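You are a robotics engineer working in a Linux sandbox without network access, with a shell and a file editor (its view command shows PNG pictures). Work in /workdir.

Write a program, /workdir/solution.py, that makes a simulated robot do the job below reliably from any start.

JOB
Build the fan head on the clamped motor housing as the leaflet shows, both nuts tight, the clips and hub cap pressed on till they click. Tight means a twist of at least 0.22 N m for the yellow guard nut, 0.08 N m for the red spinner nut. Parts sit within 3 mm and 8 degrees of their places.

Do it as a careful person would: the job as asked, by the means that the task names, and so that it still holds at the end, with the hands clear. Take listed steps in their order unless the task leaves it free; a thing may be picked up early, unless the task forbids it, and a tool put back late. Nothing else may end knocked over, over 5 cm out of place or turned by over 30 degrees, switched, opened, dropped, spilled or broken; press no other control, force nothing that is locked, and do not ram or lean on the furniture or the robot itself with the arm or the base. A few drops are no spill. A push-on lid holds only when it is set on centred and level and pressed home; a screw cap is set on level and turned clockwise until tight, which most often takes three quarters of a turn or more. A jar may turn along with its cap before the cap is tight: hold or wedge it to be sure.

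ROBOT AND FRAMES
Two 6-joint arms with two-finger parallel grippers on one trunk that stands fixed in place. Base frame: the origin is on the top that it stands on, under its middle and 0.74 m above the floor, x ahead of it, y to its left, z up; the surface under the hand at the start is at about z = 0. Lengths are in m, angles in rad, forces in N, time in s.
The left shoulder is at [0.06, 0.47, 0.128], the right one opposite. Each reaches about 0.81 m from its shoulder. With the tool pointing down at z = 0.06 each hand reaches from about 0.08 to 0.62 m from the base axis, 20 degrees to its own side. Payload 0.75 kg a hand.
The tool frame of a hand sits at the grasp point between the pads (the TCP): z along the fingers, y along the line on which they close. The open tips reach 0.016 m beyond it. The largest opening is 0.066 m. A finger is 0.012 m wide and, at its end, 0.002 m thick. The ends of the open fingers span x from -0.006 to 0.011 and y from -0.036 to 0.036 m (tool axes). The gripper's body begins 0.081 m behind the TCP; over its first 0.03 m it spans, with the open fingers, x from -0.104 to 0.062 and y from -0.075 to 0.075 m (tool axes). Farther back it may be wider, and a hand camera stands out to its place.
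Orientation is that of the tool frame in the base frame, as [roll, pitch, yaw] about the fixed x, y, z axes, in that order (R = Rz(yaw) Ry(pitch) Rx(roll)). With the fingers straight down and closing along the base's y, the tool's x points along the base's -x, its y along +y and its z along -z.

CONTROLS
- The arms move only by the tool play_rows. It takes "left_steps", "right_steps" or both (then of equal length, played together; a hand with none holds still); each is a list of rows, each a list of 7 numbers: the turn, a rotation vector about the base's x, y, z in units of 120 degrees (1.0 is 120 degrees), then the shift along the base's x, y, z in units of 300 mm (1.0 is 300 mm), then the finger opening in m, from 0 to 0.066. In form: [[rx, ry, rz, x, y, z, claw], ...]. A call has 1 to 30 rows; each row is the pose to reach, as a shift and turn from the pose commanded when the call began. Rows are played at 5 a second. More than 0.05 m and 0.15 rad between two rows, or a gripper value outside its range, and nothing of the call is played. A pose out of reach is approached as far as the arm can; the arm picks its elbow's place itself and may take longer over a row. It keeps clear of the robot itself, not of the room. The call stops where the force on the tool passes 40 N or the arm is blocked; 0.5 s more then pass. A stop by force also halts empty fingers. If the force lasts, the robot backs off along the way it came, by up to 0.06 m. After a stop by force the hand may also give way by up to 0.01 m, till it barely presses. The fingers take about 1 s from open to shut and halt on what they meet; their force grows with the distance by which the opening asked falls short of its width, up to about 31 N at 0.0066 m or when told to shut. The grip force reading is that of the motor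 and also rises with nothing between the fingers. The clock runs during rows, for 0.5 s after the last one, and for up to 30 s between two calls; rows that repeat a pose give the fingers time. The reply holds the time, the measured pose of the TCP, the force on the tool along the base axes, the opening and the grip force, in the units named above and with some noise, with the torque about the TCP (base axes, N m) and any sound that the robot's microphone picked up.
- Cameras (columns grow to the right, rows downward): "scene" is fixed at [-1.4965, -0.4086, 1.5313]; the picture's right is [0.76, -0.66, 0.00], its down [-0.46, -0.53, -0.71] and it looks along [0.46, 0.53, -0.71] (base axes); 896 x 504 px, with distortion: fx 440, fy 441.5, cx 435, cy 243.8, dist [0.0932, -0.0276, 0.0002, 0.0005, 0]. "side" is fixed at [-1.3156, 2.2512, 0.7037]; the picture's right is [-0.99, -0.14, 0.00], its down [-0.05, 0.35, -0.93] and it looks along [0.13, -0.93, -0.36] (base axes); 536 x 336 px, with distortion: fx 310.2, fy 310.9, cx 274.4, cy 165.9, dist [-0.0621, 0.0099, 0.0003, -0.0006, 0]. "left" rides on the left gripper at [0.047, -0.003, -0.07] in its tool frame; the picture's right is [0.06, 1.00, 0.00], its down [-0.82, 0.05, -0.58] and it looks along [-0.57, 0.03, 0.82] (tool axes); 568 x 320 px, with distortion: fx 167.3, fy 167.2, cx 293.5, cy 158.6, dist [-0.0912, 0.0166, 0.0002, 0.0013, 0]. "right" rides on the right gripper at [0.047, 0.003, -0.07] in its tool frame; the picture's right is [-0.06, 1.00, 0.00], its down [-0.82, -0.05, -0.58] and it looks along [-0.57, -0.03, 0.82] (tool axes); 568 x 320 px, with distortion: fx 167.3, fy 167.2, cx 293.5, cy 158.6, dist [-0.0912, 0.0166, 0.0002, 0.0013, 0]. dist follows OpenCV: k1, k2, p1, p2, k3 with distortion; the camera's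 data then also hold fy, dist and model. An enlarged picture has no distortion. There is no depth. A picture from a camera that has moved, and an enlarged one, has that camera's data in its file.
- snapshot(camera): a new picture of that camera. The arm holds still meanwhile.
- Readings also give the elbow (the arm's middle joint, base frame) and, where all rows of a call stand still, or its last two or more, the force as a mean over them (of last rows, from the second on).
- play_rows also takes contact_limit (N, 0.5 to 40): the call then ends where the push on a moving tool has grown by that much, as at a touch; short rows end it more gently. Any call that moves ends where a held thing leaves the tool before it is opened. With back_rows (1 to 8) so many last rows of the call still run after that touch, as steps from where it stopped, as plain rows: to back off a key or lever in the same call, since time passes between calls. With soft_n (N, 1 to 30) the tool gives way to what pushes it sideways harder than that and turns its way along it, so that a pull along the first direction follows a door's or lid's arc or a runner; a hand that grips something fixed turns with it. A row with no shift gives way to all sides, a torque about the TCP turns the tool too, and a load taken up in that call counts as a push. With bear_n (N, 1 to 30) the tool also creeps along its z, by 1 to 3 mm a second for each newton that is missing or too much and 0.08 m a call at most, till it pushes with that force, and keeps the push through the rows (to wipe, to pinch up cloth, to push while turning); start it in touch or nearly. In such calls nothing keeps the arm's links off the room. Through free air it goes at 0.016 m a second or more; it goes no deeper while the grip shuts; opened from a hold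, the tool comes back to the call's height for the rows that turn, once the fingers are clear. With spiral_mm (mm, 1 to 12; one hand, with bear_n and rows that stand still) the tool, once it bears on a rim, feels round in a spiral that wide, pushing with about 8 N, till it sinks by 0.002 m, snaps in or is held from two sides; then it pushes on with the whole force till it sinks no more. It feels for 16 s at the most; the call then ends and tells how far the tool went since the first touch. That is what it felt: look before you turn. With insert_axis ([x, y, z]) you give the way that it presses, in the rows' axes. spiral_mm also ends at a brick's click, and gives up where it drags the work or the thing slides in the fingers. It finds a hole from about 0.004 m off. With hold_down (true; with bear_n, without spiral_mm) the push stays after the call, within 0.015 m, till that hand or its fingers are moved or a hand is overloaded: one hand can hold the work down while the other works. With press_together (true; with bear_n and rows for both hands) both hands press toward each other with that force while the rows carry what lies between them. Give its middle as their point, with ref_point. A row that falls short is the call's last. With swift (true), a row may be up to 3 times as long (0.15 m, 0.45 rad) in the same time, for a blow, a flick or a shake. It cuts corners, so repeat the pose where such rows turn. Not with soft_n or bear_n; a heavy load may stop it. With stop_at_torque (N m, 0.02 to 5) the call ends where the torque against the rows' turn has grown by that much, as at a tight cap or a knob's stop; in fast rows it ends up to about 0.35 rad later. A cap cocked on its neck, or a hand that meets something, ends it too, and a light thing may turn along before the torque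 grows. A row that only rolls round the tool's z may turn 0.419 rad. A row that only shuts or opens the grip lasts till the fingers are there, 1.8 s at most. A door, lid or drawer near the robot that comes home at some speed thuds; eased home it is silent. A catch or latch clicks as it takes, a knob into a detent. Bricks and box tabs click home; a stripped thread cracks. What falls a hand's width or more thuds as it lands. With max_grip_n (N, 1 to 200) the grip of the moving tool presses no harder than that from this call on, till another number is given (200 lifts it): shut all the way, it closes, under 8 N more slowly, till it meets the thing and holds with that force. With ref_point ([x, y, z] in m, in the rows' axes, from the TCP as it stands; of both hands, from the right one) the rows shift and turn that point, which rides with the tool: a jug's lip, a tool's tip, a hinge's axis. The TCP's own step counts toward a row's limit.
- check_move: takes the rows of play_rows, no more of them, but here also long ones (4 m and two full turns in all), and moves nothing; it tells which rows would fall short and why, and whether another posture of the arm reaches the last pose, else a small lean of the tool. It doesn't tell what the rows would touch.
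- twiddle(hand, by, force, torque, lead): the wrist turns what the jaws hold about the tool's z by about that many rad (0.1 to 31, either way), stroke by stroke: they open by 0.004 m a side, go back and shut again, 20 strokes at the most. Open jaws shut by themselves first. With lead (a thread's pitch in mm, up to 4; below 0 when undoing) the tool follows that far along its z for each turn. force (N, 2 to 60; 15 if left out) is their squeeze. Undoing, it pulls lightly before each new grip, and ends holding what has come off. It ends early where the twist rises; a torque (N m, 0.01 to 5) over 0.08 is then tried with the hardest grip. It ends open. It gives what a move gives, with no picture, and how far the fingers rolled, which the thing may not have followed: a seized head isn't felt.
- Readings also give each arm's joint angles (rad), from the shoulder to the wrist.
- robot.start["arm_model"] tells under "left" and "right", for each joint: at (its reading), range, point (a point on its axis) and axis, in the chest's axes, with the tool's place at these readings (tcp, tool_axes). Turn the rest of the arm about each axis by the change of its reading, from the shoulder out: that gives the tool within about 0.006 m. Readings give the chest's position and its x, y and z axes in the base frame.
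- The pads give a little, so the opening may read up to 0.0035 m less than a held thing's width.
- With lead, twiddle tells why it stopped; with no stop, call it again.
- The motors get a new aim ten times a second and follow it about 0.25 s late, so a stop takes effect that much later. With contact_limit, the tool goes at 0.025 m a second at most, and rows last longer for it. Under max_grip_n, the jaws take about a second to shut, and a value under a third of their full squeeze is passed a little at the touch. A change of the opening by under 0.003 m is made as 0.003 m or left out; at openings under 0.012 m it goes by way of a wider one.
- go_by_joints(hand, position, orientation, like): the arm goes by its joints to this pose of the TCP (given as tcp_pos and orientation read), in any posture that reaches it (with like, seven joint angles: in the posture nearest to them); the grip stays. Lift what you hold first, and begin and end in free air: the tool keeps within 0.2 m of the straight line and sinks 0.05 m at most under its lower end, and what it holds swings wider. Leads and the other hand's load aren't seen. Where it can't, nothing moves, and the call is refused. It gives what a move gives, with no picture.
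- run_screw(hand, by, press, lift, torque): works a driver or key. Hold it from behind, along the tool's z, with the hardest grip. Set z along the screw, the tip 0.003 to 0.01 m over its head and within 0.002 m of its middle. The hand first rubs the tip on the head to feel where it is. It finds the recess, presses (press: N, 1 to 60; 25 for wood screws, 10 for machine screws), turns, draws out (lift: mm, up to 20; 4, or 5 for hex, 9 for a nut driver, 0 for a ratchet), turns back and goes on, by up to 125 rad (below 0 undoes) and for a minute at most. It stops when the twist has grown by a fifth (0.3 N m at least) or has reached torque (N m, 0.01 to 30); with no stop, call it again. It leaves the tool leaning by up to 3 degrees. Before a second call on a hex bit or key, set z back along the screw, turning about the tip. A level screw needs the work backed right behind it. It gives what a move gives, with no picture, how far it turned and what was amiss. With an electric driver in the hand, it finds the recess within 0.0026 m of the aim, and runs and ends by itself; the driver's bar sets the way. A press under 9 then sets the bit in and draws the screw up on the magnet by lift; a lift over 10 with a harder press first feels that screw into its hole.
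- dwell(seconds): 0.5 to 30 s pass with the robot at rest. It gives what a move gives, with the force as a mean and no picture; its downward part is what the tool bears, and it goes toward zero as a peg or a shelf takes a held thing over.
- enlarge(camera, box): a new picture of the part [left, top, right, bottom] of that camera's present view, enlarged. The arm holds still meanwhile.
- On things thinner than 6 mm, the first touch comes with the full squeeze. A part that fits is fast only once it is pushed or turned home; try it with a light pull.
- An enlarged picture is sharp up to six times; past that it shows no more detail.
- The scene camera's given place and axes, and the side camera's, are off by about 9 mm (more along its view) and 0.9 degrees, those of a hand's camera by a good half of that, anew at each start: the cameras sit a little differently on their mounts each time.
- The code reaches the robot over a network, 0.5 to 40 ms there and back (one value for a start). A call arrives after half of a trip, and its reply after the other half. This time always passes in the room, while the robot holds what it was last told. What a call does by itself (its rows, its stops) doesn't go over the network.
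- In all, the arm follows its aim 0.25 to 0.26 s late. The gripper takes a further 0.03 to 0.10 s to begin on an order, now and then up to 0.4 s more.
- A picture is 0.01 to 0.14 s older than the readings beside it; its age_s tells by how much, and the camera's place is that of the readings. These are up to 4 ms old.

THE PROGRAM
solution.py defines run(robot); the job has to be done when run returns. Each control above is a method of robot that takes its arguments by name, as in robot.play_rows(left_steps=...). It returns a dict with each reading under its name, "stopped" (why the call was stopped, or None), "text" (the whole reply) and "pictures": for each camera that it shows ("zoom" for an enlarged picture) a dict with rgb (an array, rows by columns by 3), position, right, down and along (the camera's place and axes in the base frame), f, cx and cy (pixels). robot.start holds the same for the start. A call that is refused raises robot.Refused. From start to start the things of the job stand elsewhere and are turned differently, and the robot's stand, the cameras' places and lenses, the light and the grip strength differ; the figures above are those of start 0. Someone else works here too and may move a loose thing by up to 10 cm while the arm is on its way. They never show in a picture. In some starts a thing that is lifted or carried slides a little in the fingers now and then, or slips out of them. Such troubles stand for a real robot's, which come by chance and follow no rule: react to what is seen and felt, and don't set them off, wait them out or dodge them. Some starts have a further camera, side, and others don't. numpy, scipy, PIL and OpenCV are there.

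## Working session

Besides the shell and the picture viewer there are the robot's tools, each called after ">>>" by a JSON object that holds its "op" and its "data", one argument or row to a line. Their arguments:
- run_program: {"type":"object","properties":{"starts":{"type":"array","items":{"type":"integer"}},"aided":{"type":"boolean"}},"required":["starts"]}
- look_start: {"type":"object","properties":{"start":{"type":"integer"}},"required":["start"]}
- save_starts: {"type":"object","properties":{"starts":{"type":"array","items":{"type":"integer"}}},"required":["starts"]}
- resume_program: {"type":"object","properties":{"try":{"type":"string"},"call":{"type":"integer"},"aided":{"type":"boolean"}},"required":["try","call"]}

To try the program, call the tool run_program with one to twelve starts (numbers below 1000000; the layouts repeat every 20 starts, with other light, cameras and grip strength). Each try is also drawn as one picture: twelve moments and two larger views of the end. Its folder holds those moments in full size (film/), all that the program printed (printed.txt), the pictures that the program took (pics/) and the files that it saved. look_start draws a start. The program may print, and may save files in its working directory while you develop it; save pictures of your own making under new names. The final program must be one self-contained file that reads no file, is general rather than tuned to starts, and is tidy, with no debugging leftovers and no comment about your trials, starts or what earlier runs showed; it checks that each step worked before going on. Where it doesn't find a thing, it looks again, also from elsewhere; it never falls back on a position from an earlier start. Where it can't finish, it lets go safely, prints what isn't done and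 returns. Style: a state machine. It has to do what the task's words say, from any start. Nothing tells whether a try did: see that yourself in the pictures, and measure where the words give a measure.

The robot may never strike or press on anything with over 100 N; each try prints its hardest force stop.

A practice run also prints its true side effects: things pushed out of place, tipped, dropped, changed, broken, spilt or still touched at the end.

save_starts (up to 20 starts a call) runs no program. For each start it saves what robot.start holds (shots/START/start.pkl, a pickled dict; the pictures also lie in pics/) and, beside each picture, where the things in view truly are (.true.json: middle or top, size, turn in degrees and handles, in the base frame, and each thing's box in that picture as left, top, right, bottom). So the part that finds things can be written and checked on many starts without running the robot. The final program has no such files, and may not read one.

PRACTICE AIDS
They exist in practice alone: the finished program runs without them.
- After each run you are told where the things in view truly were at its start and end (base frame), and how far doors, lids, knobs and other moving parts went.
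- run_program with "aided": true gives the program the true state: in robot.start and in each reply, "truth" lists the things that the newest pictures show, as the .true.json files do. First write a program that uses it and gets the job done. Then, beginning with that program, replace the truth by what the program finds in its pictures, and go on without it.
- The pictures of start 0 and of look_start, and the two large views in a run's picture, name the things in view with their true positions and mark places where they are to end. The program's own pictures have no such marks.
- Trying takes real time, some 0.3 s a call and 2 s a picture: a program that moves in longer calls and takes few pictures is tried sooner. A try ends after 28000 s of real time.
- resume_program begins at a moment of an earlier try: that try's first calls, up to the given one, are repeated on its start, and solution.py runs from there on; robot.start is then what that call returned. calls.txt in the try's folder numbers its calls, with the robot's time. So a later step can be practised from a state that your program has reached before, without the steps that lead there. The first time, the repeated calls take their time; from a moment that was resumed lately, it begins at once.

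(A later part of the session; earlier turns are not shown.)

```bash
cd /workdir; cat src/a_base.py src/b_shapes.py
```

```text
import functools
import itertools
import math
import operator

import cv2
import numpy as np

UP = np.array([0.0, 0.0, 1.0])
JOINTS = [0, 1, 3, 4, 5, 6]
EDGE_NOISE = 0.8    # px
RATING = operator.itemgetter(0)


# ---------------------------------------------------------------- poses

def turn(vector):
    return cv2.Rodrigues(np.asarray(vector, float))[0]


def turn_vector(matrix):
    return cv2.Rodrigues(np.ascontiguousarray(matrix))[0].ravel()


def pose(position=(0, 0, 0), rotation=None):
    result = np.eye(4)
    result[:3, 3] = position
    if rotation is not None:
        result[:3, :3] = rotation
    return result


def level_pose(x, y, z, yaw=0.0):
    return pose((x, y, z), turn(UP * yaw))


def inverse(frame):
    back = frame[:3, :3].T
    return pose(-back @ frame[:3, 3], back)


def apply(frame, points):
    return np.asarray(points, float) @ frame[:3, :3].T + frame[:3, 3]


def nudged(frame, step):
    """The frame after a step (shift, turn) given in its own axes."""
    return frame @ pose(step[:3], turn(step[3:]))


def step_between(first, second):
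    relative = inverse(first) @ second
    return np.r_[relative[:3, 3], turn_vector(relative[:3, :3])]


def cross_matrix(v):
    return np.array([[0, -v[2], v[1]], [v[2], 0, -v[0]], [-v[1], v[0], 0]])


def carry_step(frame):
    """Matrix that restates a small step, given in a frame's own axes, in its parent's axes."""
    result = np.zeros((6, 6))
    result[:3, :3] = result[3:, 3:] = frame[:3, :3]
    result[:3, 3:] = cross_matrix(frame[:3, 3]) @ frame[:3, :3]
    return result


def yaw_of(frame):
    return math.atan2(frame[1, 0], frame[0, 0])


def wrap(angle, period=2 * math.pi):
    return (angle + period / 2) % period - period / 2


def heading(angle):
    return np.array([math.cos(angle), math.sin(angle), 0.0])


def length(vector):
    return float(np.linalg.norm(vector))


def box_distance(*beyond):
    """Distance from a box, given by how far points lie beyond its faces along each axis."""
    return np.sqrt(sum(np.maximum(axis, 0) ** 2 for axis in beyond)) + np.minimum(functools.reduce(np.maximum, beyond), 0)


def pointing_down(yaw):
    """Tool axes with the fingers straight down and the camera looking towards `yaw`."""
    return turn(UP * yaw) @ np.diag([-1.0, 1.0, -1.0])


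def camera_pose(picture):
    axes = np.array([picture['right'], picture['down'], picture['along']]).T
    return pose(picture['position'], turn(turn_vector(axes)))


def tool_reading(reply, side):
    roll, pitch, yaw = reply[side + '_orientation']
    axes = turn([0, 0, yaw]) @ turn([0, pitch, 0]) @ turn([roll, 0, 0])
    return pose(reply[side + '_tcp_pos'], axes)


class Chain:
    """Kinematics of one arm."""

    def __init__(self, start, side):
        model = start['arm_model'][side]
        chest = np.array(start['chest position'])
        self.at = np.array(model['at'])[JOINTS]
        self.limits = np.array(model['range'])[JOINTS]
        self.points = np.array(model['point'])[JOINTS] + chest
        axes = np.array(model['axis'])[JOINTS]
        self.axes = axes / np.linalg.norm(axes, axis=1)[:, None]
        self.tool = pose(np.array(model['tcp']) + chest, turn(turn_vector(np.array(model['tool_axes']).T)))
        self.shoulder = self.points[1]

    def forward(self, angles):
        """Tool pose, its Jacobian (base axes, about the TCP) and the joints' places."""
        rotation, shift = np.eye(3), np.zeros(3)
        axes, points = np.empty((6, 3)), np.empty((6, 3))
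        for i in range(6):
            axes[i] = rotation @ self.axes[i]
            points[i] = rotation @ self.points[i] + shift
            rotation = rotation @ turn(self.axes[i] * (angles[i] - self.at[i]))
            shift = points[i] - rotation @ self.points[i]
        tool = pose(shift, rotation) @ self.tool
        arms = tool[:3, 3] - points
        sweeps = axes[:, [1, 2, 0]] * arms[:, [2, 0, 1]] - axes[:, [2, 0, 1]] * arms[:, [1, 2, 0]]
        return tool, np.vstack([sweeps.T, axes.T]), points

    def solve(self, tool, angles):
        """Joint angles near `angles` that give the tool pose, or None."""
        angles = np.array(angles, float)
        for _ in range(40):
            now, jacobian, _ = self.forward(angles)
            miss = np.r_[tool[:3, 3] - now[:3, 3], turn_vector(tool[:3, :3] @ now[:3, :3].T)]
            if np.abs(miss).max() < 2e-5:
                return angles
            step = np.linalg.solve(jacobian.T @ jacobian + 1e-6 * np.eye(6), jacobian.T @ miss)
            angles += step * min(1.0, 0.4 / np.abs(step).max())
        return None


class View:
    """One picture of a hand camera, with the motor angles at which it was taken."""

    def __init__(self, picture, calibration=None, angles=None, opening=None):
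        self.rgb = np.asarray(picture['rgb'], np.float32)
        self.height, self.width = self.rgb.shape[:2]
        self.focal = np.array([picture['f'], picture.get('fy', picture['f'])])
        self.centre = np.array([picture['cx'], picture['cy']])
        self.dist = picture.get('dist')
        self.calibration, self.angles, self.opening = calibration, angles, opening
        self.maps = {}

    @property
    def camera(self):
        return self.calibration.tool(self.angles) @ self.calibration.mount

    def project(self, points):
        """Pixels of points given in the camera's axes."""
        flat = points[..., :2] / np.maximum(points[..., 2:], 1e-3)
        if self.dist is not None:
            k1, k2, p1, p2, _ = self.dist
            a, b = flat[..., 0], flat[..., 1]
            r2 = a * a + b * b
            gain = 1 + k1 * r2 + k2 * r2 * r2
            flat = np.stack([a * gain + 2 * p1 * a * b + p2 * (r2 + 2 * a * a),
                             b * gain + p1 * (r2 + 2 * b * b) + 2 * p2 * a * b], -1)
        return flat * self.focal + self.centre

    def rays(self, pixels):
        """Directions, in the camera's axes, of the given pixels."""
        pixels = np.asarray(pixels, float)
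        flat = (pixels - self.centre) / self.focal
        ones = np.ones(flat.shape[:-1] + (1,))
        for _ in range(0 if self.dist is None else 12):
            flat = flat + (pixels - self.project(np.concatenate([flat, ones], -1))) / self.focal
        return np.concatenate([flat, ones], -1)

    def inside(self, pixels, margin=0.0):
        u, v = pixels[..., 0], pixels[..., 1]
        return (u >= margin) & (v >= margin) & (u <= self.width - 1 - margin) & (v <= self.height - 1 - margin)

    def sample(self, pixels, image=None):
        pixels = np.clip(pixels, -1e4, 1e4).astype(np.float32)
        return cv2.remap(self.rgb if image is None else image, pixels[..., 0], pixels[..., 1],
                         cv2.INTER_LINEAR, borderMode=cv2.BORDER_REPLICATE)

    def smoothed(self, kind, blur=1.0):
        if kind not in self.maps:
            self.maps[kind] = colour_map(cv2.GaussianBlur(self.rgb, (0, 0), 0.7), kind).astype(np.float32)
        return cv2.GaussianBlur(self.maps[kind], (0, 0), 0.6 * blur)

# ---------------------------------------------------------------- shapes
# Each shape draws, in its own frame (origin under its middle, z up), the edges that an eye sees of it.
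# An edge's kind names what its inner side has more of than its outer side; 'any' contrast will do for some.

class Outline:
    def __init__(self, eye):
        self.eye = eye
        self.pieces = []

    def add(self, points, along, outward, kind, seen=True):
        size = points.shape
        self.pieces.append((points, np.broadcast_to(along, size), np.broadcast_to(outward, size),
                            np.full(size[0], kind, object), np.broadcast_to(seen, size[0])))

    def ring(self, radius, z, kind, half=None, at=(0.0, 0.0), count=40, hole=False, where=None):
        """A level circle; `half` keeps only its 'near' or its 'far' side."""
        angles = (np.arange(count) + 0.5) * 2 * math.pi / count
        radial = np.c_[np.cos(angles), np.sin(angles), np.zeros(count)]
        points = radial * radius + [at[0], at[1], z]
        sight = self.eye - points
        facing = np.sum(sight * radial, 1) / np.linalg.norm(sight, axis=1)
        seen = {None: True, 'near': facing > 0.08, 'far': facing < -0.01}[half]
        if where is not None:
            seen = seen & where(angles)
        self.add(points, np.cross(UP, radial), -radial if hole else radial, kind, seen)

    def line(self, first, second, outward, kind, count=8, seen=True):
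        first, second = np.array(first, float), np.array(second, float)
        share = (np.arange(count)[:, None] + 0.5) / count
        self.add(first + share * (second - first), (second - first) / length(second - first), outward, kind, seen)

    def flanks(self, radius, low, high, kind, at=(0.0, 0.0), count=6):
        """The two side edges of an upright cylinder."""
        away = self.eye[:2] - at
        spread = math.acos(min(1.0, radius / max(length(away), 1e-6)))
        steep = length(away) - radius > 0.15 * abs(self.eye[2] - high)
        for side in (-1, 1):
            radial = heading(math.atan2(away[1], away[0]) + side * spread)
            foot = radial * radius + [at[0], at[1], 0]
            self.line(foot + UP * low, foot + UP * high, radial, kind, count, steep)

    def drum(self, radius, height, kind, bevel=0.0):
        """The silhouette of a standing cylinder with a bevelled top edge."""
        self.ring(radius, height - bevel, kind, 'far')
        self.ring(radius, 0.0, kind, 'near')
        self.flanks(radius, 0.001, height - bevel - 0.001, kind)

    def arrays(self):
        return [np.concatenate(column) for column in zip(*self.pieces)]


def around(count, distance, angle, radius, low, high):
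    """Upright cylinders, evenly spaced on a circle."""
    return [(*heading(angle + 2 * math.pi * i / count)[:2] * distance, radius, low, high) for i in range(count)]


def behind_cylinders(cylinders, eye, points, margin=0.0):
    """Which points lie behind one of the upright cylinders; all in the cylinders' frame."""
    hidden = np.zeros(len(points), bool)
    sight = eye - points
    rise = np.where(np.abs(sight[:, 2]) < 1e-6, 1e-6, sight[:, 2])
    for x, y, radius, low, high in cylinders:
        ends = (np.array([[low - margin], [high + margin]]) - points[:, 2]) / rise
        first, last = np.maximum(ends.min(0), 0), np.minimum(ends.max(0), 1)
        offset = points[:, :2] - [x, y]
        nearest = -np.sum(offset * sight[:, :2], 1) / (np.sum(sight[:, :2] ** 2, 1) + 1e-12)
        gap = offset + np.clip(nearest, first, last)[:, None] * sight[:, :2]
        hidden |= (first < last) & (np.linalg.norm(gap, axis=1) < radius + margin)
    return hidden


def behind_block(faces, eye, points, margin=0.0):
    """Which points lie behind a convex block, whose faces are given as outward normal and distance."""
    faces = np.array(faces, float)
    pace = (points - eye) @ faces[:, :3].T + 1e-12
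    meets = (faces[:, 3] + margin - faces[:, :3] @ eye) / pace
    return np.where(pace < 0, meets, 0).max(1) < np.where(pace > 0, meets, 1).min(1)


class Cue:
    """What gives a shape away from afar: a colour at some height, in rings (inner, outer, weight) round its middle."""

    def __init__(self, kind, height, *rings):
        self.kind, self.height, self.rings = kind, height, rings

    def stencil(self, x, y):
        radius = np.hypot(x, y)
        return [((inner <= radius) & (radius < outer), weight) for inner, outer, weight in self.rings]


class StripCue(Cue):
    """The same for a straight edge across x: the rings are strips, and the ends count, too."""

    def __init__(self, kind, half, *strips):
        super().__init__(kind, 0.0, *strips)
        self.half = half

    def stencil(self, x, y):
        areas = [((near <= x) & (x < far) & (np.abs(y) < self.half), weight) for near, far, weight in self.rings]
        return areas + [((0 <= x) & (x < 0.02) & (np.abs(y - side * (self.half + 0.025)) < 0.015), -0.3) for side in (-1, 1)]


class Hold:
    """How a part is gripped: its width there, how low the finger tips may go, and how high they touch it."""

    def __init__(self, width, floor, depth, spare=0.012, out=0.0, sag=0.008):
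        self.width, self.floor, self.depth = width, floor, depth
        self.out, self.sag = out, sag       # how far off its middle it is gripped, and how far it may then droop
        self.opening = min(width + spare, 0.066)


class Fit:
    """How a part goes on its base. `z` and `yaw` give its seat there; the other heights are above that seat:
    it is lowered from `clear`, meets its mate at `mouth`, and comes to `rest` before it is screwed or pressed home."""

    def __init__(self, z, mouth, clear=0.0, rest=0.0, yaw=0.0, thread=None, snaps=False):
        self.z, self.mouth, self.clear, self.rest, self.yaw = z, mouth, max(mouth, clear), rest, yaw
        self.thread, self.snaps = thread, snaps


class Thread:
    """A nut's pitch, and the twists as the wrist reads them: that end its run, that will do, and that is aimed at."""

    def __init__(self, pitch, snug, enough, aim):
        self.pitch, self.snug, self.enough, self.aim = pitch, snug, enough, aim


class Shape:
    period = None   # turn about z after which it looks the same; None if it is round
    solids = ()     # upright cylinders (x, y, radius, low, high) that hide its own edges
    bulk = ()       # upright cylinders that enclose it
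    keyed = None    # turn about z after which it fits its seat again; None if it fits at any turn
    fit = None
    rough = 0.00015     # how far its true edges stray from the drawn ones

    def hide(self, eye, points, margin=0.0):
        """Which of the points, given in its frame, lie behind it."""
        return behind_cylinders(self.solids or self.bulk, eye, points, margin)

    def distance(self, points):
        """How far each of the points, given in its frame, is from it."""
        x, y, radius, low, high = np.array(self.bulk).T[:, :, None]
        aside = np.sqrt((points[:, 0] - x) ** 2 + (points[:, 1] - y) ** 2) - radius
        return box_distance(aside, np.maximum(points[:, 2] - high, low - points[:, 2])).min(0)


class Housing(Shape):
    name = 'motor housing'
    period = math.pi
    board_x, board_y, board_z = 0.0596, 0.0697, 0.0133
    radius, shoulder = 0.0356, 0.0688
    bore, neck, top = 0.0153, 0.0188, 0.0857
    size = 0.085
    cue = Cue('pale', shoulder, (0, 0.034, 1), (0.048, 0.062, -1))
    solids = ([(0, 0, 0.034, 0.045, 0.071), (0, 0, 0.032, 0.015, 0.045), (0, 0, 0.0185, 0.073, 0.086), (0.040, 0, 0.018, 0.030, 0.058)]
              + [(x, y, 0.013, 0.015, 0.042) for x in (-0.01, 0.01) for y in (-0.044, 0.044)])
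    bulk = [(0, 0, radius, 0, 0.072), (0, 0, neck, 0, top), (0.036, 0, 0.02, 0.028, 0.06)]
    clamp = (0.018, 0.057, 0.042)

    def distance(self, points):
        boxes = [box_distance(*(np.abs(points) - half).T) for half in ((self.board_x, self.board_y, self.board_z), self.clamp)]
        return np.min([*boxes, super().distance(points)], 0)
< truncated lines 359-361 >
... self.board_x, self.board_y, self.board_z
        for side in (-1, 1):
            out.line((side * x, -y, z), (side * x, y, z), (side, 0, 0), 'bright', 20)
            out.line((-x, side * y, z), (x, side * y, z), (0, side, 0), 'bright', 20)
        out.ring(self.radius, self.shoulder, 'white', 'far', count=56, where=lambda a: np.cos(a) < 0.85)
        out.ring(self.radius, self.shoulder, 'white', 'near', count=40, where=lambda a: np.cos(a) < 0.85)
        out.ring(self.bore, self.top, 'white', hole=True, count=32)


class RearGuard(Shape):
    name = 'grey rear guard'
    period = keyed = math.pi / 2
    plate, plate_z, hole = 0.041, 0.0036, 0.0206
    rim_in, rim_out, rim_z = 0.0922, 0.0966, 0.0307
    tab_end, tab_half, tab_z = 0.1159, 0.0089, 0.0302
    pin_ring, pin_radius, pin_top, top = 0.107, 0.003, 0.044, 0.044
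    size = 0.118
    cue = Cue('pale', 0.02, (0, 0.016, -0.3), (0.026, 0.098, 1.6), (0.106, 0.125, -1.3))
    bulk = ([(0, 0, rim_out, 0, rim_z)] + around(4, pin_ring, math.pi / 4, 0.011, 0.026, tab_z)
            + around(4, pin_ring, math.pi / 4, pin_radius, tab_z, pin_top))
    hold = Hold(rim_out - rim_in, 0.0205, 0.009, out=(rim_in + rim_out) / 2, sag=0.12)
    fit = Fit(0.070, 0.0157, clear=0.0555)

    def hide(self, eye, points, margin=0.0):
        """The plate hides what lies under it, but for its hole."""
        share = (self.plate_z - points[:, 2:]) / (eye[2] - points[:, 2:] + 1e-12)
        crossing = points + share * (eye - points)
        return ((share[:, 0] > 0) & (np.hypot(crossing[:, 0], crossing[:, 1]) < self.plate + margin)
                & (np.abs(crossing[:, :2]).max(1) > self.hole - margin))

    def draw(self, out):
        def between_tabs(angles):
            return np.abs(wrap(angles - math.pi / 4, math.pi / 2)) > 0.14
        out.ring(self.rim_out, self.rim_z, 'white', 'far', count=96, where=between_tabs)
        out.ring(self.rim_out, self.rim_z, 'white', 'near', count=64, where=between_tabs)
        out.ring(self.rim_in, self.rim_z, 'white', count=64, hole=True)
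        for quarter in range(4):
            normal, side = heading(quarter * math.pi / 2), heading((quarter + 1) * math.pi / 2)
            middle = normal * self.hole + UP * self.plate_z
            out.line(middle - side * 0.018, middle + side * 0.018, -normal, 'white', 8)
            radial, across = heading((quarter + 0.5) * math.pi / 2), heading((quarter + 1.5) * math.pi / 2)
            root, end = radial * (self.rim_out + 0.003) + UP * self.tab_z, radial * self.tab_end + UP * self.tab_z
            out.line(end - across * 0.007, end + across * 0.007, radial, 'white', 4)
            for sign in (-1, 1):
                edge = sign * across * self.tab_half
                out.line(root + edge, end + edge - radial * 0.001, sign * across, 'white', 5)


class FrontGuard(Shape):
    name = 'white front guard'
    period = keyed = math.pi / 2
    rim_out, rim_z, rim_low = 0.0966, 0.0059, 0.0053
    eye_ring, eye_out, eye_in, eye_z = 0.107, 0.0091, 0.0033, 0.0036
    boss, boss_low, boss_edge, top = 0.0168, 0.040, 0.049, 0.051
    size = 0.117
    cue = Cue('pale', 0.02, (0, 0.025, 0.3), (0.026, 0.094, 1.0), (0.106, 0.125, -1.3))
    solids = ((0, 0, 0.085, 0.008, 0.022), (0, 0, 0.06, 0.022, 0.036), (0, 0, 0.0165, 0.042, 0.050))
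    bulk = ([(0, 0, rim_out, 0, 0.012), (0, 0, 0.093, 0, 0.022), (0, 0, 0.084, 0, 0.030), (0, 0, 0.068, 0, 0.037),
             (0, 0, 0.045, 0, boss_low), (0, 0, boss, 0, top)] + around(4, eye_ring, math.pi / 4, eye_out, 0, eye_z))
    hold = Hold(2 * boss, 0.0425, 0.006)
    fit = Fit(0.031, 0.013, clear=0.031)

    def draw(self, out):
        def between_eyes(angles):
            return np.abs(wrap(angles - math.pi / 4, math.pi / 2)) > 0.1
        out.ring(self.rim_out, self.rim_z, 'white', 'far', count=80, where=between_eyes)
        out.ring(self.rim_out, self.rim_low, 'white', 'near', count=80, where=between_eyes)
        out.ring(self.boss, self.boss_edge, 'white', 'near', count=32)
        for quarter in range(4):
            angle = (quarter + 0.5) * math.pi / 2
            at = heading(angle)[:2] * self.eye_ring
            out.ring(self.eye_out, self.eye_z, 'white', at=at, count=16, where=lambda a: np.cos(a - angle) > -0.6)
            out.ring(self.eye_in, self.eye_z, 'white', at=at, count=10, hole=True)


class Pin(Shape):
    """A pin of the rear guard in an eye of the front guard; its origin is on the eye, and its x points outward."""
    name = 'guard pin'
    period = 2 * math.pi
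    size, top, tab_end, tab_half, tab_top, tab_low = 0.01, 0.0094, 0.0089, 0.0089, -0.0044, -0.0074
    eye_in, eye_out, radius = FrontGuard.eye_in, FrontGuard.eye_out, RearGuard.pin_radius
    solids = ((0, 0, 0.0026, 0.0003, top), (0, 0, 0.0084, -0.0035, -0.0005))

    def draw(self, out):
        out.ring(self.eye_out, 0.0, 'any', count=36, where=lambda a: np.cos(a) > -0.6)
        out.ring(self.eye_in, 0.0, 'white', count=20, hole=True)
        out.flanks(self.radius, 0.002, 0.006, 'any', count=4)
        x, y = self.tab_end, self.tab_half
        out.line((x, -0.007, self.tab_top), (x, 0.007, self.tab_top), (1, 0, 0), 'any', 8)
        for side in (-1, 1):
            out.line((-0.004, side * y, self.tab_top), (0.007, side * y, self.tab_top), (0, side, 0), 'any', 6)


class Motor(Shape):
    name = 'fan motor'
    period = keyed = math.pi
    radius, flat, body_top, bevel, foot, foot_inset = 0.014, 0.0111, 0.0371, 0.001, 0.0051, 0.0002
    collar, collar_top = 0.008, 0.0472
    shaft, top = 0.003, 0.077
    size = 0.014
    cue = Cue('brass', 0.044, (0, 0.008, 1), (0.013, 0.022, -1))
    solids = ((0, 0, 0.0072, 0.039, 0.0465), (0, 0, 0.0025, 0.047, 0.077))
    bulk = [(0, 0, radius, 0, body_top), (0, 0, collar, 0, collar_top), (0, 0, shaft, 0, top)]
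    hold = Hold(2 * collar, 0.0395, 0.007)
    fit = Fit(0.0485, 0.0372, yaw=math.pi / 2)

    def draw(self, out):
        out.ring(self.collar, self.collar_top, 'any', count=28)
        out.ring(self.collar, self.body_top, 'brass', 'near', count=24)
        out.flanks(self.collar, self.body_top + 0.001, self.collar_top - 0.001, 'any', count=5)
        out.flanks(self.shaft, self.collar_top + 0.001, self.collar_top + 0.014, 'any', count=8)
        self.section(out, 0.0, self.body_top - self.bevel, 'any', None)
        self.section(out, 0.0, self.foot, 'dark', 'near', hole=True)
        self.section(out, self.foot_inset, 0.0, 'dark', 'near')

    def section(self, out, inset, z, kind, half, hole=False):
        """The outline of the body: a circle with two flats."""
        out.ring(self.radius - inset, z, kind, half, count=48, hole=hole, where=lambda a: np.abs(np.sin(a)) < 0.74)
        for side in (-1, 1):
            y = side * (self.flat - inset)
            out.line((-0.0075, y, z), (0.0075, y, z), (0, -side if hole else side, 0), kind, 10,
                     half is None or side * (out.eye[1] - y) > 0.01)


class GuardNut(Shape):
    name = 'yellow guard nut'
    radius, bore, top, bevel, crown = 0.0263, 0.0195, 0.0121, 0.0007, 0.0255
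    size, rough = radius, 0.0003
    cue = Cue('yellow', 0.008, (0, 0.012, -0.5), (0.018, 0.027, 1), (0.033, 0.042, -0.5))
    bulk = [(0, 0, radius, 0, top)]
    hold = Hold(2 * radius, 0.0045, 0.007, spare=0.014)
    fit = Fit(0.0738, 0.0119, clear=0.0517, rest=0.008, thread=Thread(0.0025, 0.15, 0.3, 0.42))

    def draw(self, out):
        out.drum(self.radius, self.top, 'yellow', self.bevel)
        out.ring(self.bore, self.top, 'yellow', 'near', hole=True, where=lambda a: self.sees_through(out.eye, a, 1))
        out.ring(self.bore, 0.0, 'yellow', 'far', hole=True, where=lambda a: self.sees_through(out.eye, a, 0))
        out.ring(self.bore, self.top, 'bright', 'far', hole=True)

    def sees_through(self, eye, angles, level):
        points = np.c_[np.cos(angles) * self.bore, np.sin(angles) * self.bore, np.full(len(angles), level * self.top)]
        sight = eye - points
        other = points + sight * (1 - 2 * level) * self.top / sight[:, 2:]
        return np.linalg.norm(other[:, :2], axis=1) < self.bore - 0.001


class Rotor(Shape):
    name = 'teal rotor'
    period = 2 * math.pi / 3
    hub, bore, top, bevel = 0.0159, 0.00315, 0.01936, 0.00165
    blade = np.array([[17.5, 12.6, 10.1], [29.4, 24.0, 10.5], [42.8, 38.2, 10.0], [52.9, 42.1, 9.4], [64.1, 38.3, 8.1],
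                      [73.6, 26.1, 6.7], [77.3, 8.7, 5.2], [73.3, -7.5, 3.6], [65.2, -17.0, 2.7], [54.6, -21.6, 2.3],
                      [39.5, -20.6, 1.9], [18.7, -12.4, 1.8]]) / 1000
    size = 0.079
    cue = Cue('teal', 0.008, (0, 0.016, 0.5), (0.035, 0.072, 1.0), (0.083, 0.1, -1.5))
    solids = ((0, 0, 0.0135, 0.001, 0.018),)
    bulk = [(0, 0, hub, 0, top)] + around(3, 0.05, 0.2, 0.032, 0, 0.0105)
    hold = Hold(2 * hub, 0.0120, 0.0065)
    fit = Fit(0.0472, 0.0298)

    def draw(self, out):
        out.ring(self.bore, self.top, 'bright', hole=True, count=24)
        out.ring(self.hub, self.top - self.bevel, 'bright', 'near', count=32)
        for third in range(3):
            corners = self.blade @ turn(UP * third * self.period).T
            for first, second in zip(corners, corners[1:]):
                out.line(first, second, np.cross(UP, second - first) / length(second - first), 'teal', 3)


class SpinnerNut(Shape):
    name = 'red spinner nut'
    radius, top, bevel = 0.0121, 0.015, 0.0034
    size, rough = radius, 0.0004
    cue = Cue('red', 0.009, (0, 0.011, 1), (0.018, 0.027, -1))
    bulk = [(0, 0, radius, 0, top)]
    hold = Hold(2 * radius, 0.0035, 0.008)
    fit = Fit(0.0203, 0.0095, rest=0.007, thread=Thread(0.00125, 0.08, 0.13, 0.2))

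    def draw(self, out):
        out.drum(self.radius, self.top, 'red', self.bevel)


class Clip(Shape):
    name = 'blue guard clip'
    radius, top, bevel, crown = 0.00745, 0.014, 0.0015, 0.006
    size = radius
    cue = Cue('blue', 0.008, (0, 0.007, 1), (0.014, 0.022, -1))
    bulk = [(0, 0, radius, 0, top)]
    hold = Hold(2 * radius, 0.004, 0.008)
    fit = Fit(0.035, 0.009, rest=0.007, snaps=True)

    def draw(self, out):
        out.drum(self.radius, self.top, 'blue', self.bevel)
        out.ring(self.radius, self.top - self.bevel, 'any', 'near', count=24)
        out.ring(self.crown, self.top, 'any', count=20)


class HubCap(Shape):
    name = 'teal hub cap'
    radius, top, bevel = 0.0214, 0.0144, 0.0015
    badge_in, badge_out, badge_z = 0.0109, 0.0140, 0.0144
    size = radius
    cue = Cue('teal', 0.009, (0, 0.02, 1), (0.028, 0.04, -2))
    bulk = [(0, 0, radius, 0, top)]
    hold = Hold(2 * radius, 0.004, 0.008)
    fit = Fit(0.0402, 0.0108, rest=0.0018, snaps=True)

    def draw(self, out):
        out.drum(self.radius, self.top, 'teal', self.bevel)
        out.ring(self.badge_in, self.badge_z, 'teal', count=24)
        out.ring(self.badge_out, self.badge_z, 'teal', count=24, hole=True)


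class Leaflet(Shape):
    """The card leans back along its x; its origin is the middle of its foot."""
    name = 'leaflet'
    period = 0.6
    half, top, slant, prop = 0.21, 0.265, 0.45, 0.193
    size, rough = 0.25, 0.001
    cue = StripCue('pale', half, (0.002, 0.07, 1), (-0.04, -0.002, -1))

    def draw(self, out):
        crest = np.array([self.top * math.tan(self.slant), 0, self.top])
        left = np.array([0, self.half, 0])
        out.line(-left, left, -crest, 'white', 40)
        out.line(crest - left, crest + left, crest, 'white', 16)
        for side in (-1, 1):
            out.line(side * left, side * left + crest * 0.25, side * left, 'white', 10)
            out.line(side * left + crest * 0.25, side * left + crest, side * left, 'white', 10)

    def hide(self, eye, points, margin=0.0):
        faces = [(-math.cos(self.slant), 0, math.sin(self.slant), 0), (1, 0, 0, self.prop),
                 (0, 1, 0, self.half), (0, -1, 0, self.half), (0, 0, 1, self.top)]
        return behind_block(faces, eye, points, margin)

    def distance(self, points):
        x, y, z = points.T
        before = z * math.sin(self.slant) - x * math.cos(self.slant)
        return box_distance(np.maximum(before, x - self.prop), np.abs(y) - self.half, z - self.top)


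class Stand(Shape):
    """The robot's own mast and the feet of its arms."""
    size = top = 0.6
    bulk = [(0, 0, 0.016, 0, top), (0, 0, 0.036, 0, 0.1), (0, 0, 0.053, 0, 0.045), (0.06, 0.47, 0.07, 0, 0.15), (0.06, -0.47, 0.07, 0, 0.15)]


class Fingers(Shape):
    """The two finger ends, in the tool's frame."""
    name = 'fingers'
    period = math.pi
    tip, near, far, gap, thickness = 0.016, 0.0087, -0.0010, -0.00016, 0.002
    back_x, back_y, outer_x, outer_y = -0.362, 0.101, 0.198, 0.442     # slopes of the edges away from the tip

    def __init__(self, opening):
        self.opening = opening

    def draw(self, out):
        for side in (-1, 1):
            inner = side * (self.opening / 2 + self.gap)
            near, far = np.array([self.near, inner, self.tip]), np.array([self.far, inner, self.tip])
            corner = near + [0, side * self.thickness, 0]
            back = np.array([self.back_x, side * self.back_y, -1])
            outer = np.array([self.outer_x, side * self.outer_y, -1])
            out.line(near - [0.001, 0, 0], far + [0.001, 0, 0], UP, 'dark', 8)
            out.line(far + back * 0.002, far + back * 0.030, (-1, 0, 0), 'dark', 14)
            out.line(corner + outer * 0.001, corner + outer * 0.022, (0, side, 0), 'dark', 14)

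    def hide(self, eye, points, margin=0.0006):
        hidden = np.zeros(len(points), bool)
        half = self.opening / 2
        for side in (-1, 1):
            finger = np.array([(0, 0, 1, 0), (-1, 0, -self.back_x, -self.far), (1, 0, self.outer_x, self.near),
                               (0, -side, -self.back_y, -half), (0, side, self.outer_y, half + self.thickness)])
            finger[:, 3] += finger[:, 2] * self.tip
            carriage = [(1, 0, 0, 0.021), (0, 0, 1, -0.034), (0, -side, 0, -half - 0.012)]
            hidden |= behind_block(finger, eye, points, margin) | behind_block(carriage, eye, points, margin)
        return hidden

    def hull(self):
        """Points all over the fingers, the gripper's body and the wrist."""
        points = []
        for rise in (0, 0.004, 0.008, 0.013, 0.019, 0.026, 0.034, 0.044, 0.056, 0.07, 0.085):
            for x in np.linspace(self.far + self.back_x * rise, self.near + self.outer_x * rise, 3):
                for y in (0, min(self.thickness + self.outer_y * rise, 0.075 - self.opening / 2)):
                    points += [(x, side * (self.opening / 2 + y), self.tip - rise) for side in (-1, 1)]
        points += [(x, y, z) for x in np.linspace(-0.104, 0.062, 8) for y in np.linspace(-0.075, 0.075, 7)
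                   for z in (-0.081, -0.125) if z > -0.1 or x in (-0.104, 0.062) or abs(y) == 0.075]
        points += [(x, y, -0.062) for x in (0.035, 0.066) for y in (-0.022, 0.022)]
        points += [(x, y, -0.21) for x in (-0.045, 0.045) for y in (-0.045, 0.045)]
        return np.array(points)
```

```bash
cd /workdir; cat src/c_fit.py src/d_world.py
```

```text
# ---------------------------------------------------------------- fitting shapes to pictures

def colour_map(rgb, kind):
    """Per pixel, how much there is of what an edge of this kind encloses."""
    if kind == 'any':
        return np.log(rgb + 15)
    if kind == 'white':
        return np.log(rgb[..., 2] + 25)
    if kind == 'bright':
        return np.log(rgb.sum(-1) / 3 + 20) * 1.5
    if kind == 'dark':
        return -np.log(rgb.max(-1) + 15)
    if kind == 'pale':
        return colour_map(rgb, 'grey') * np.clip((rgb.min(-1) - 50) / 35, 0, 1) * np.clip(2 - 2 * colour_map(rgb, 'teal'), 0, 1)
    red, green, blue = np.moveaxis(rgb / (rgb.sum(-1, keepdims=True) + 15), -1, 0)
    amount, low, high = {
        'blue': lambda: (blue - np.maximum(red, green), -0.05, 0.16),
        'teal': lambda: (np.minimum(green, blue) - red, -0.08, 0.12),
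        'red': lambda: (red - green - 1.5 * np.abs(green - blue), 0.06, 0.34),
        'grey': lambda: (blue - red, -0.19, -0.05),
        'yellow': lambda: (np.minimum(red, green) - blue, 0.11, 0.26),
        'brass': lambda: (np.minimum(red, green) - blue, 0.10, 0.24)}[kind]()
    return np.clip((amount - low) / (high - low), 0, 1)


def drop(inner, outer, kind):
    """How well two values of a colour map, on either side of an edge, suit an edge of this kind."""
    return 0.7 * np.linalg.norm(inner - outer, axis=-1) if kind == 'any' else inner - outer


class Edges:
    """The edge points of a shape that a view should show, with the shape at `frame` in the camera's axes."""

    def __init__(self, view, shape, frame, hiders=()):
        eye = inverse(frame)[:3, 3]
        outline = Outline(eye)
        shape.draw(outline)
        points, along, outward, kinds, seen = outline.arrays()
        spots = apply(frame, points)
        seen = seen & ~behind_cylinders(shape.solids, eye, points)
        self.drawn = int(seen.sum())
        seen &= spots[:, 2] > 0.4 * np.abs(spots[:, :2]).max(1)
        for hider in hiders:
            seen &= ~hider(spots)
        self.index = np.flatnonzero(seen & view.inside(view.project(spots), 4))
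        self.points, self.kinds = points[self.index], kinds[self.index]
        self.pixels = view.project(spots[self.index])
        tangent = view.project(apply(frame, self.points + along[self.index] * 1e-4)) - self.pixels
        normal = tangent[:, ::-1] * [1, -1] / (np.linalg.norm(tangent, axis=1)[:, None] + 1e-12)
        outer = view.project(apply(frame, self.points + outward[self.index] * 1e-4)) - self.pixels
        self.normals = normal * np.where(np.sum(normal * outer, 1) < 0, -1, 1)[:, None]
        self.motion = np.stack([view.project(apply(nudged(frame, step * 1e-4), self.points)) - self.pixels
                                for step in np.eye(6)], -1) / 1e-4
        self.slopes = np.einsum('ij,ijk->ik', self.normals, self.motion)

    def __len__(self):
        return len(self.index)

    def agreement(self, view, steps, blur):
        """For each candidate step of the shape, how well the picture's edges lie under the outline."""
        total = np.zeros(len(steps))
        for kind in set(self.kinds):
            mine = self.kinds == kind
            image = view.smoothed(kind, blur)
            spots = self.pixels[mine] + np.einsum('ijk,lk->lij', self.motion[mine], steps)
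            reach = self.normals[mine] * max(1.5, 1.2 * blur)
            drops = drop(view.sample(spots - reach, image), view.sample(spots + reach, image), kind)
            total += (np.tanh(drops / 0.3) * view.inside(spots)).sum(1)
        return total / len(self)

    def locate(self, view, reach):
        """Offsets along the normals at which the picture has these edges, and which were found."""
        offsets = np.arange(-reach - 4, reach + 4.01, 0.5)
        across = self.normals[:, ::-1] * [1, -1]
        spots = self.pixels[:, None] + offsets[:, None] * self.normals[:, None]
        profiles = sum(view.sample(spots + shift * across[:, None]) for shift in (-1.5, -0.5, 0.5, 1.5)) / 4
        drops = np.zeros((len(self), len(offsets) - 16))
        for kind in set(self.kinds):
            amounts = colour_map(profiles[self.kinds == kind], kind)
            drops[self.kinds == kind] = drop(amounts[:, 5:-11], amounts[:, 11:-5], kind)
        best = np.argmax(np.tanh(drops / 0.6) * np.exp(-0.35 * (offsets[8:-8] / reach) ** 2), 1)
        rows = np.arange(len(self))
        window = profiles[rows[:, None], best[:, None] + np.arange(17)]
        contrast = window[:, 3] - window[:, 13]
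        levels = np.einsum('ijk,ik->ij', window, contrast)
        slope = (levels[:, :-2] - levels[:, 2:])[:, 3:12]
        weight = np.maximum(slope - 0.5 * slope.max(1, keepdims=True), 0) + 1e-9
        found = (drops[rows, best] > 0.1) & (best > 0) & (best < drops.shape[1] - 1)
        return offsets[8 + best] + weight @ np.arange(-2, 2.01, 0.5) / weight.sum(1), found


class Sighting:
    """A shape fitted to one view: its frame in the camera's axes, and what the edges tell about it."""

    def __init__(self, view, shape, guess, spread, hiders=()):
        self.view, self.shape, self.frame = view, shape, guess
        self.share, self.count, self.drawn = 0.0, 0, 0
        self.information, self.pull = np.zeros((6, 6)), np.zeros(6)
        self.search(spread, hiders)
        self.refine(guess, np.linalg.inv(spread + 1e-12 * np.eye(6)), hiders)

    @property
    def convincing(self):
        return self.share > 0.55 and self.count >= 14

    @property
    def certain(self):
        """Good enough to tell a thing that was not known to be there."""
        return self.share > 0.65 and self.count > 0.4 * self.drawn

    def search(self, spread, hiders):
        """Coarse to fine, along the few motions that shift the outline most."""
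        for _ in range(6):
            edges = Edges(self.view, self.shape, self.frame, hiders)
            if len(edges) < 6:
                return
            root = np.linalg.cholesky(spread + 1e-14 * np.eye(6))
            _, sizes, modes = np.linalg.svd(edges.slopes @ root / math.sqrt(len(edges)), full_matrices=False)
            if sizes[0] < 0.8:
                return
            blur = 1.0
            while np.prod(2 * np.floor(3 * sizes / blur) + 1) > 4000:
                blur *= math.sqrt(2)
            ticks = [np.arange(-(3 * size // blur), 3 * size // blur + 1) * blur / max(size, 1e-9) for size in sizes]
            grid = np.stack(np.meshgrid(*ticks), -1).reshape(-1, 6)
            grid = grid[np.sum(grid ** 2, 1) <= 11]
            steps = grid @ modes @ root.T
            score = edges.agreement(self.view, steps, blur) - 0.004 * np.sum(grid ** 2, 1)
            self.frame = nudged(self.frame, steps[np.argmax(score)])
            if blur == 1.0:
                return
            left = root @ modes.T * np.minimum(1, 0.8 * blur / np.maximum(sizes, 1e-9))
            spread = left @ left.T

    def refine(self, guess, stiffness, hiders):
        for reach, tolerance in ((5, 3.0), (3, 2.0), (3, 1.5), (2.5, 1.5)):
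            edges = Edges(self.view, self.shape, self.frame, hiders)
            if len(edges) < 6:
                return
            offsets, found = edges.locate(self.view, reach)
            so_far, step = step_between(guess, self.frame), np.zeros(6)
            for _ in range(4):
                misses = offsets - edges.slopes @ step
                weights = found * np.maximum(1 - (misses / tolerance) ** 2, 0) ** 2
                weighted = edges.slopes.T * weights / EDGE_NOISE ** 2 * min(1.0, 60 / len(edges))
                information = weighted @ edges.slopes
                step = np.linalg.solve(information + stiffness, weighted @ offsets - stiffness @ so_far)
            self.frame = nudged(self.frame, step)
        misses = offsets - edges.slopes @ step
        good = found & (np.abs(misses) < 1.2)
        self.edges, self.offsets, self.good = edges, offsets, good
        self.count, self.share, self.drawn = int(good.sum()), float(good.mean()), edges.drawn
        self.information, self.pull = information, weighted @ misses


class Chart:
    """The bench top seen from above, for finding where a picture hints at a shape."""
    CELL = 0.003
    X, Y = np.meshgrid(np.arange(-0.12, 0.74, CELL), np.arange(-0.62, 0.62, CELL), indexing='ij')

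    def __init__(self, view, cue, hiders):
        spots = apply(inverse(view.camera), np.c_[self.X.ravel(), self.Y.ravel(), np.full(self.X.size, cue.height)])
        pixels = view.project(spots)
        seen = (spots[:, 2] > 0.5 * np.abs(spots[:, :2]).max(1)) & view.inside(pixels)
        for hider in hiders:
            seen[seen] = ~hider(spots[seen])
        seen = seen.reshape(self.X.shape).astype(np.float32)
        amount = view.sample(pixels.reshape(*self.X.shape, 2), view.smoothed(cue.kind, 0.5)) * seen
        ticks = np.arange(-84, 85) * self.CELL
        self.score = np.zeros(self.X.shape)
        for area, weight in cue.stencil(*np.meshgrid(ticks, ticks, indexing='ij')):
            kernel = (area / area.sum()).astype(np.float32)
            cover, total = (cv2.filter2D(image, -1, kernel, borderType=cv2.BORDER_CONSTANT) for image in (seen, amount))
            self.score += np.where(cover > 0.5, weight * total / np.maximum(cover, 0.5), -1)

    def peaks(self, apart, least=0.22):
        """The best places, best first."""
        score = self.score.copy()
        while score.max() > least:
            best = np.unravel_index(np.argmax(score), score.shape)
            yield self.X[best], self.Y[best]
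            score[np.hypot(self.X - self.X[best], self.Y - self.Y[best]) < apart] = 0

# ---------------------------------------------------------------- what is known about arms and things

class Unknown:
    """A few numbers that the pictures are to tell, with how far off they may be at first."""

    def __init__(self, sigma):
        self.sigma = np.array(sigma, float)
        self.value = np.zeros(len(sigma))
        self.index = None


class Thing(Unknown):
    """A shape that rests near the frame `anchor`, on the bench or on the thing `base`."""

    def __init__(self, shape, anchor, base=None, shift=0.02, spin=0.2, rise=0.0002, tilt=0.001):
        super().__init__([shift, shift, rise, tilt, tilt, spin if shape.period else 1e-5])
        self.shape, self.anchor, self.base = shape, anchor, base

    @property
    def frame(self):
        own = nudged(self.anchor, self.value)
        return own if self.base is None else self.base.frame @ own

    @property
    def stack(self):
        return [self] + ([] if self.base is None else self.base.stack)

    @property
    def position(self):
        return self.frame[:3, 3]


class Calibration(Unknown):
    """How an arm truly differs from its readings: joint offsets, camera mount, and the stand of its foot."""

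    def __init__(self, start, side):
        super().__init__([0.025, 0.01, 0.01, 0.07, 0.045, 0.07] + [0.003, 0.003, 0.007, 0.005, 0.005, 0.005]
                         + [0.005, 0.005, 0.004, 0.006, 0.006])
        self.chain = Chain(start, side)
        self.drawn_mount = inverse(tool_reading(start, side)) @ camera_pose(start['pictures'][side])

    @property
    def mount(self):
        return nudged(self.drawn_mount, self.value[6:12])

    @property
    def stand(self):
        return nudged(pose(self.chain.shoulder), np.r_[self.value[12:], 0]) @ pose(-self.chain.shoulder)

    def tool(self, angles):
        return self.stand @ self.chain.forward(angles + self.value[:6])[0]

    def angles_for(self, tool, near):
        angles = self.chain.solve(inverse(self.stand) @ tool, near + self.value[:6])
        return None if angles is None else angles - self.value[:6]

    def camera(self, angles):
        """The camera's pose, and how it moves in its own axes with each of the unknowns."""
        tool, jacobian, _ = self.chain.forward(angles + self.value[:6])
        mount = self.mount
        camera = self.stand @ tool @ mount
        back = tool[:3, :3].T
        joints = carry_step(inverse(mount)) @ np.vstack([back @ jacobian[:3], back @ jacobian[3:]])
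        stand = carry_step(inverse(camera) @ pose(self.chain.shoulder))[:, :5]
        return camera, np.hstack([joints, np.eye(6), stand])


class World:
    """Weighs all sightings together to place the things and to calibrate the arms."""
    VIEW_NOISE = np.diag([0.00015] * 3 + [0.0006] * 3) ** 2
    SHAPE_NOISE = np.diag([0.0001] * 3 + [0.003] * 3) ** 2

    def __init__(self):
        self.unknowns, self.records = [], []
        self.covariance = np.zeros((0, 0))

    def admit(self, unknown):
        known, more = len(self.covariance), len(unknown.sigma)
        unknown.index = np.arange(known, known + more)
        self.unknowns.append(unknown)
        self.covariance = np.pad(self.covariance, (0, more))
        self.covariance[unknown.index, unknown.index] = unknown.sigma ** 2
        return unknown

    def doubt(self, unknown):
        return np.sqrt(self.covariance[unknown.index, unknown.index])

    def linearise(self, calibration, angles, thing):
        """The thing's frame in the camera's axes (the tool's, if there is no thing), its slopes and its noise."""
        if thing is None:
            frame = inverse(calibration.mount)
            return frame, -carry_step(calibration.mount), calibration.index[6:12], self.SHAPE_NOISE * 0.25
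        camera, slopes = calibration.camera(angles)
        back = inverse(thing.frame)
        carry = carry_step(back @ camera)
        slopes = np.hstack([-carry @ slopes, np.eye(6)] + [carry_step(back @ base.frame) for base in thing.stack[1:]])
        index = np.concatenate([unknown.index for unknown in (calibration, *thing.stack)])
        return inverse(back @ camera), slopes, index, carry @ self.VIEW_NOISE @ carry.T + self.SHAPE_NOISE

    def expect(self, view, thing):
        """Where the view should show the thing, and how uncertain that is."""
        frame, slopes, index, noise = self.linearise(view.calibration, view.angles, thing)
        return frame, slopes @ self.covariance[np.ix_(index, index)] @ slopes.T + noise

    def expect_at(self, view, frame, shift, spin):
        """The same for a new thing at `frame`, which this very view hints at to within `shift`."""
        camera, slopes = view.calibration.camera(view.angles)
        frame = inverse(camera) @ frame
        slopes, index = carry_step(inverse(frame)) @ slopes, view.calibration.index
        spread = slopes @ self.covariance[np.ix_(index, index)] @ slopes.T + np.diag([1, 1, 0.001, 0.005, 0.005, spin]) ** 2
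        across = np.linalg.svd(inverse(frame)[None, :3, 3])[2][1:] @ np.eye(3, 6)
        gain = spread @ across.T @ np.linalg.inv(across @ spread @ across.T + shift ** 2 * np.eye(2))
        spread = spread - gain @ across @ spread
        return frame, (spread + spread.T) / 2

    def record(self, sighting, thing):
        view = sighting.view
        noise = self.linearise(view.calibration, view.angles, thing)[3]
        soften = np.linalg.inv(np.eye(6) + sighting.information @ noise)
        self.records.append((view.calibration, view.angles, thing, sighting.frame,
                             soften @ sighting.information, soften @ sighting.pull))

    def solve(self):
        sigma = np.concatenate([unknown.sigma for unknown in self.unknowns])
        for attempt in range(6):
            hessian = np.diag(sigma ** -2.0)
            gradient = -np.concatenate([unknown.value for unknown in self.unknowns]) / sigma ** 2
            for calibration, angles, thing, seen, information, pull in self.records:
                frame, slopes, index, _ = self.linearise(calibration, angles, thing)
                miss = step_between(frame, seen)
                weight = 1 / (1 + miss @ information @ miss / 40) if attempt else 1.0
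                hessian[np.ix_(index, index)] += weight * slopes.T @ information @ slopes
                gradient[index] += weight * slopes.T @ (information @ miss + pull)
            self.covariance = np.linalg.inv(hessian * sigma * sigma[:, None]) * sigma * sigma[:, None]
            step = self.covariance @ gradient
            for unknown in self.unknowns:
                unknown.value += step[unknown.index]
            if attempt and np.abs(step).max() < 0.002:
                break
```

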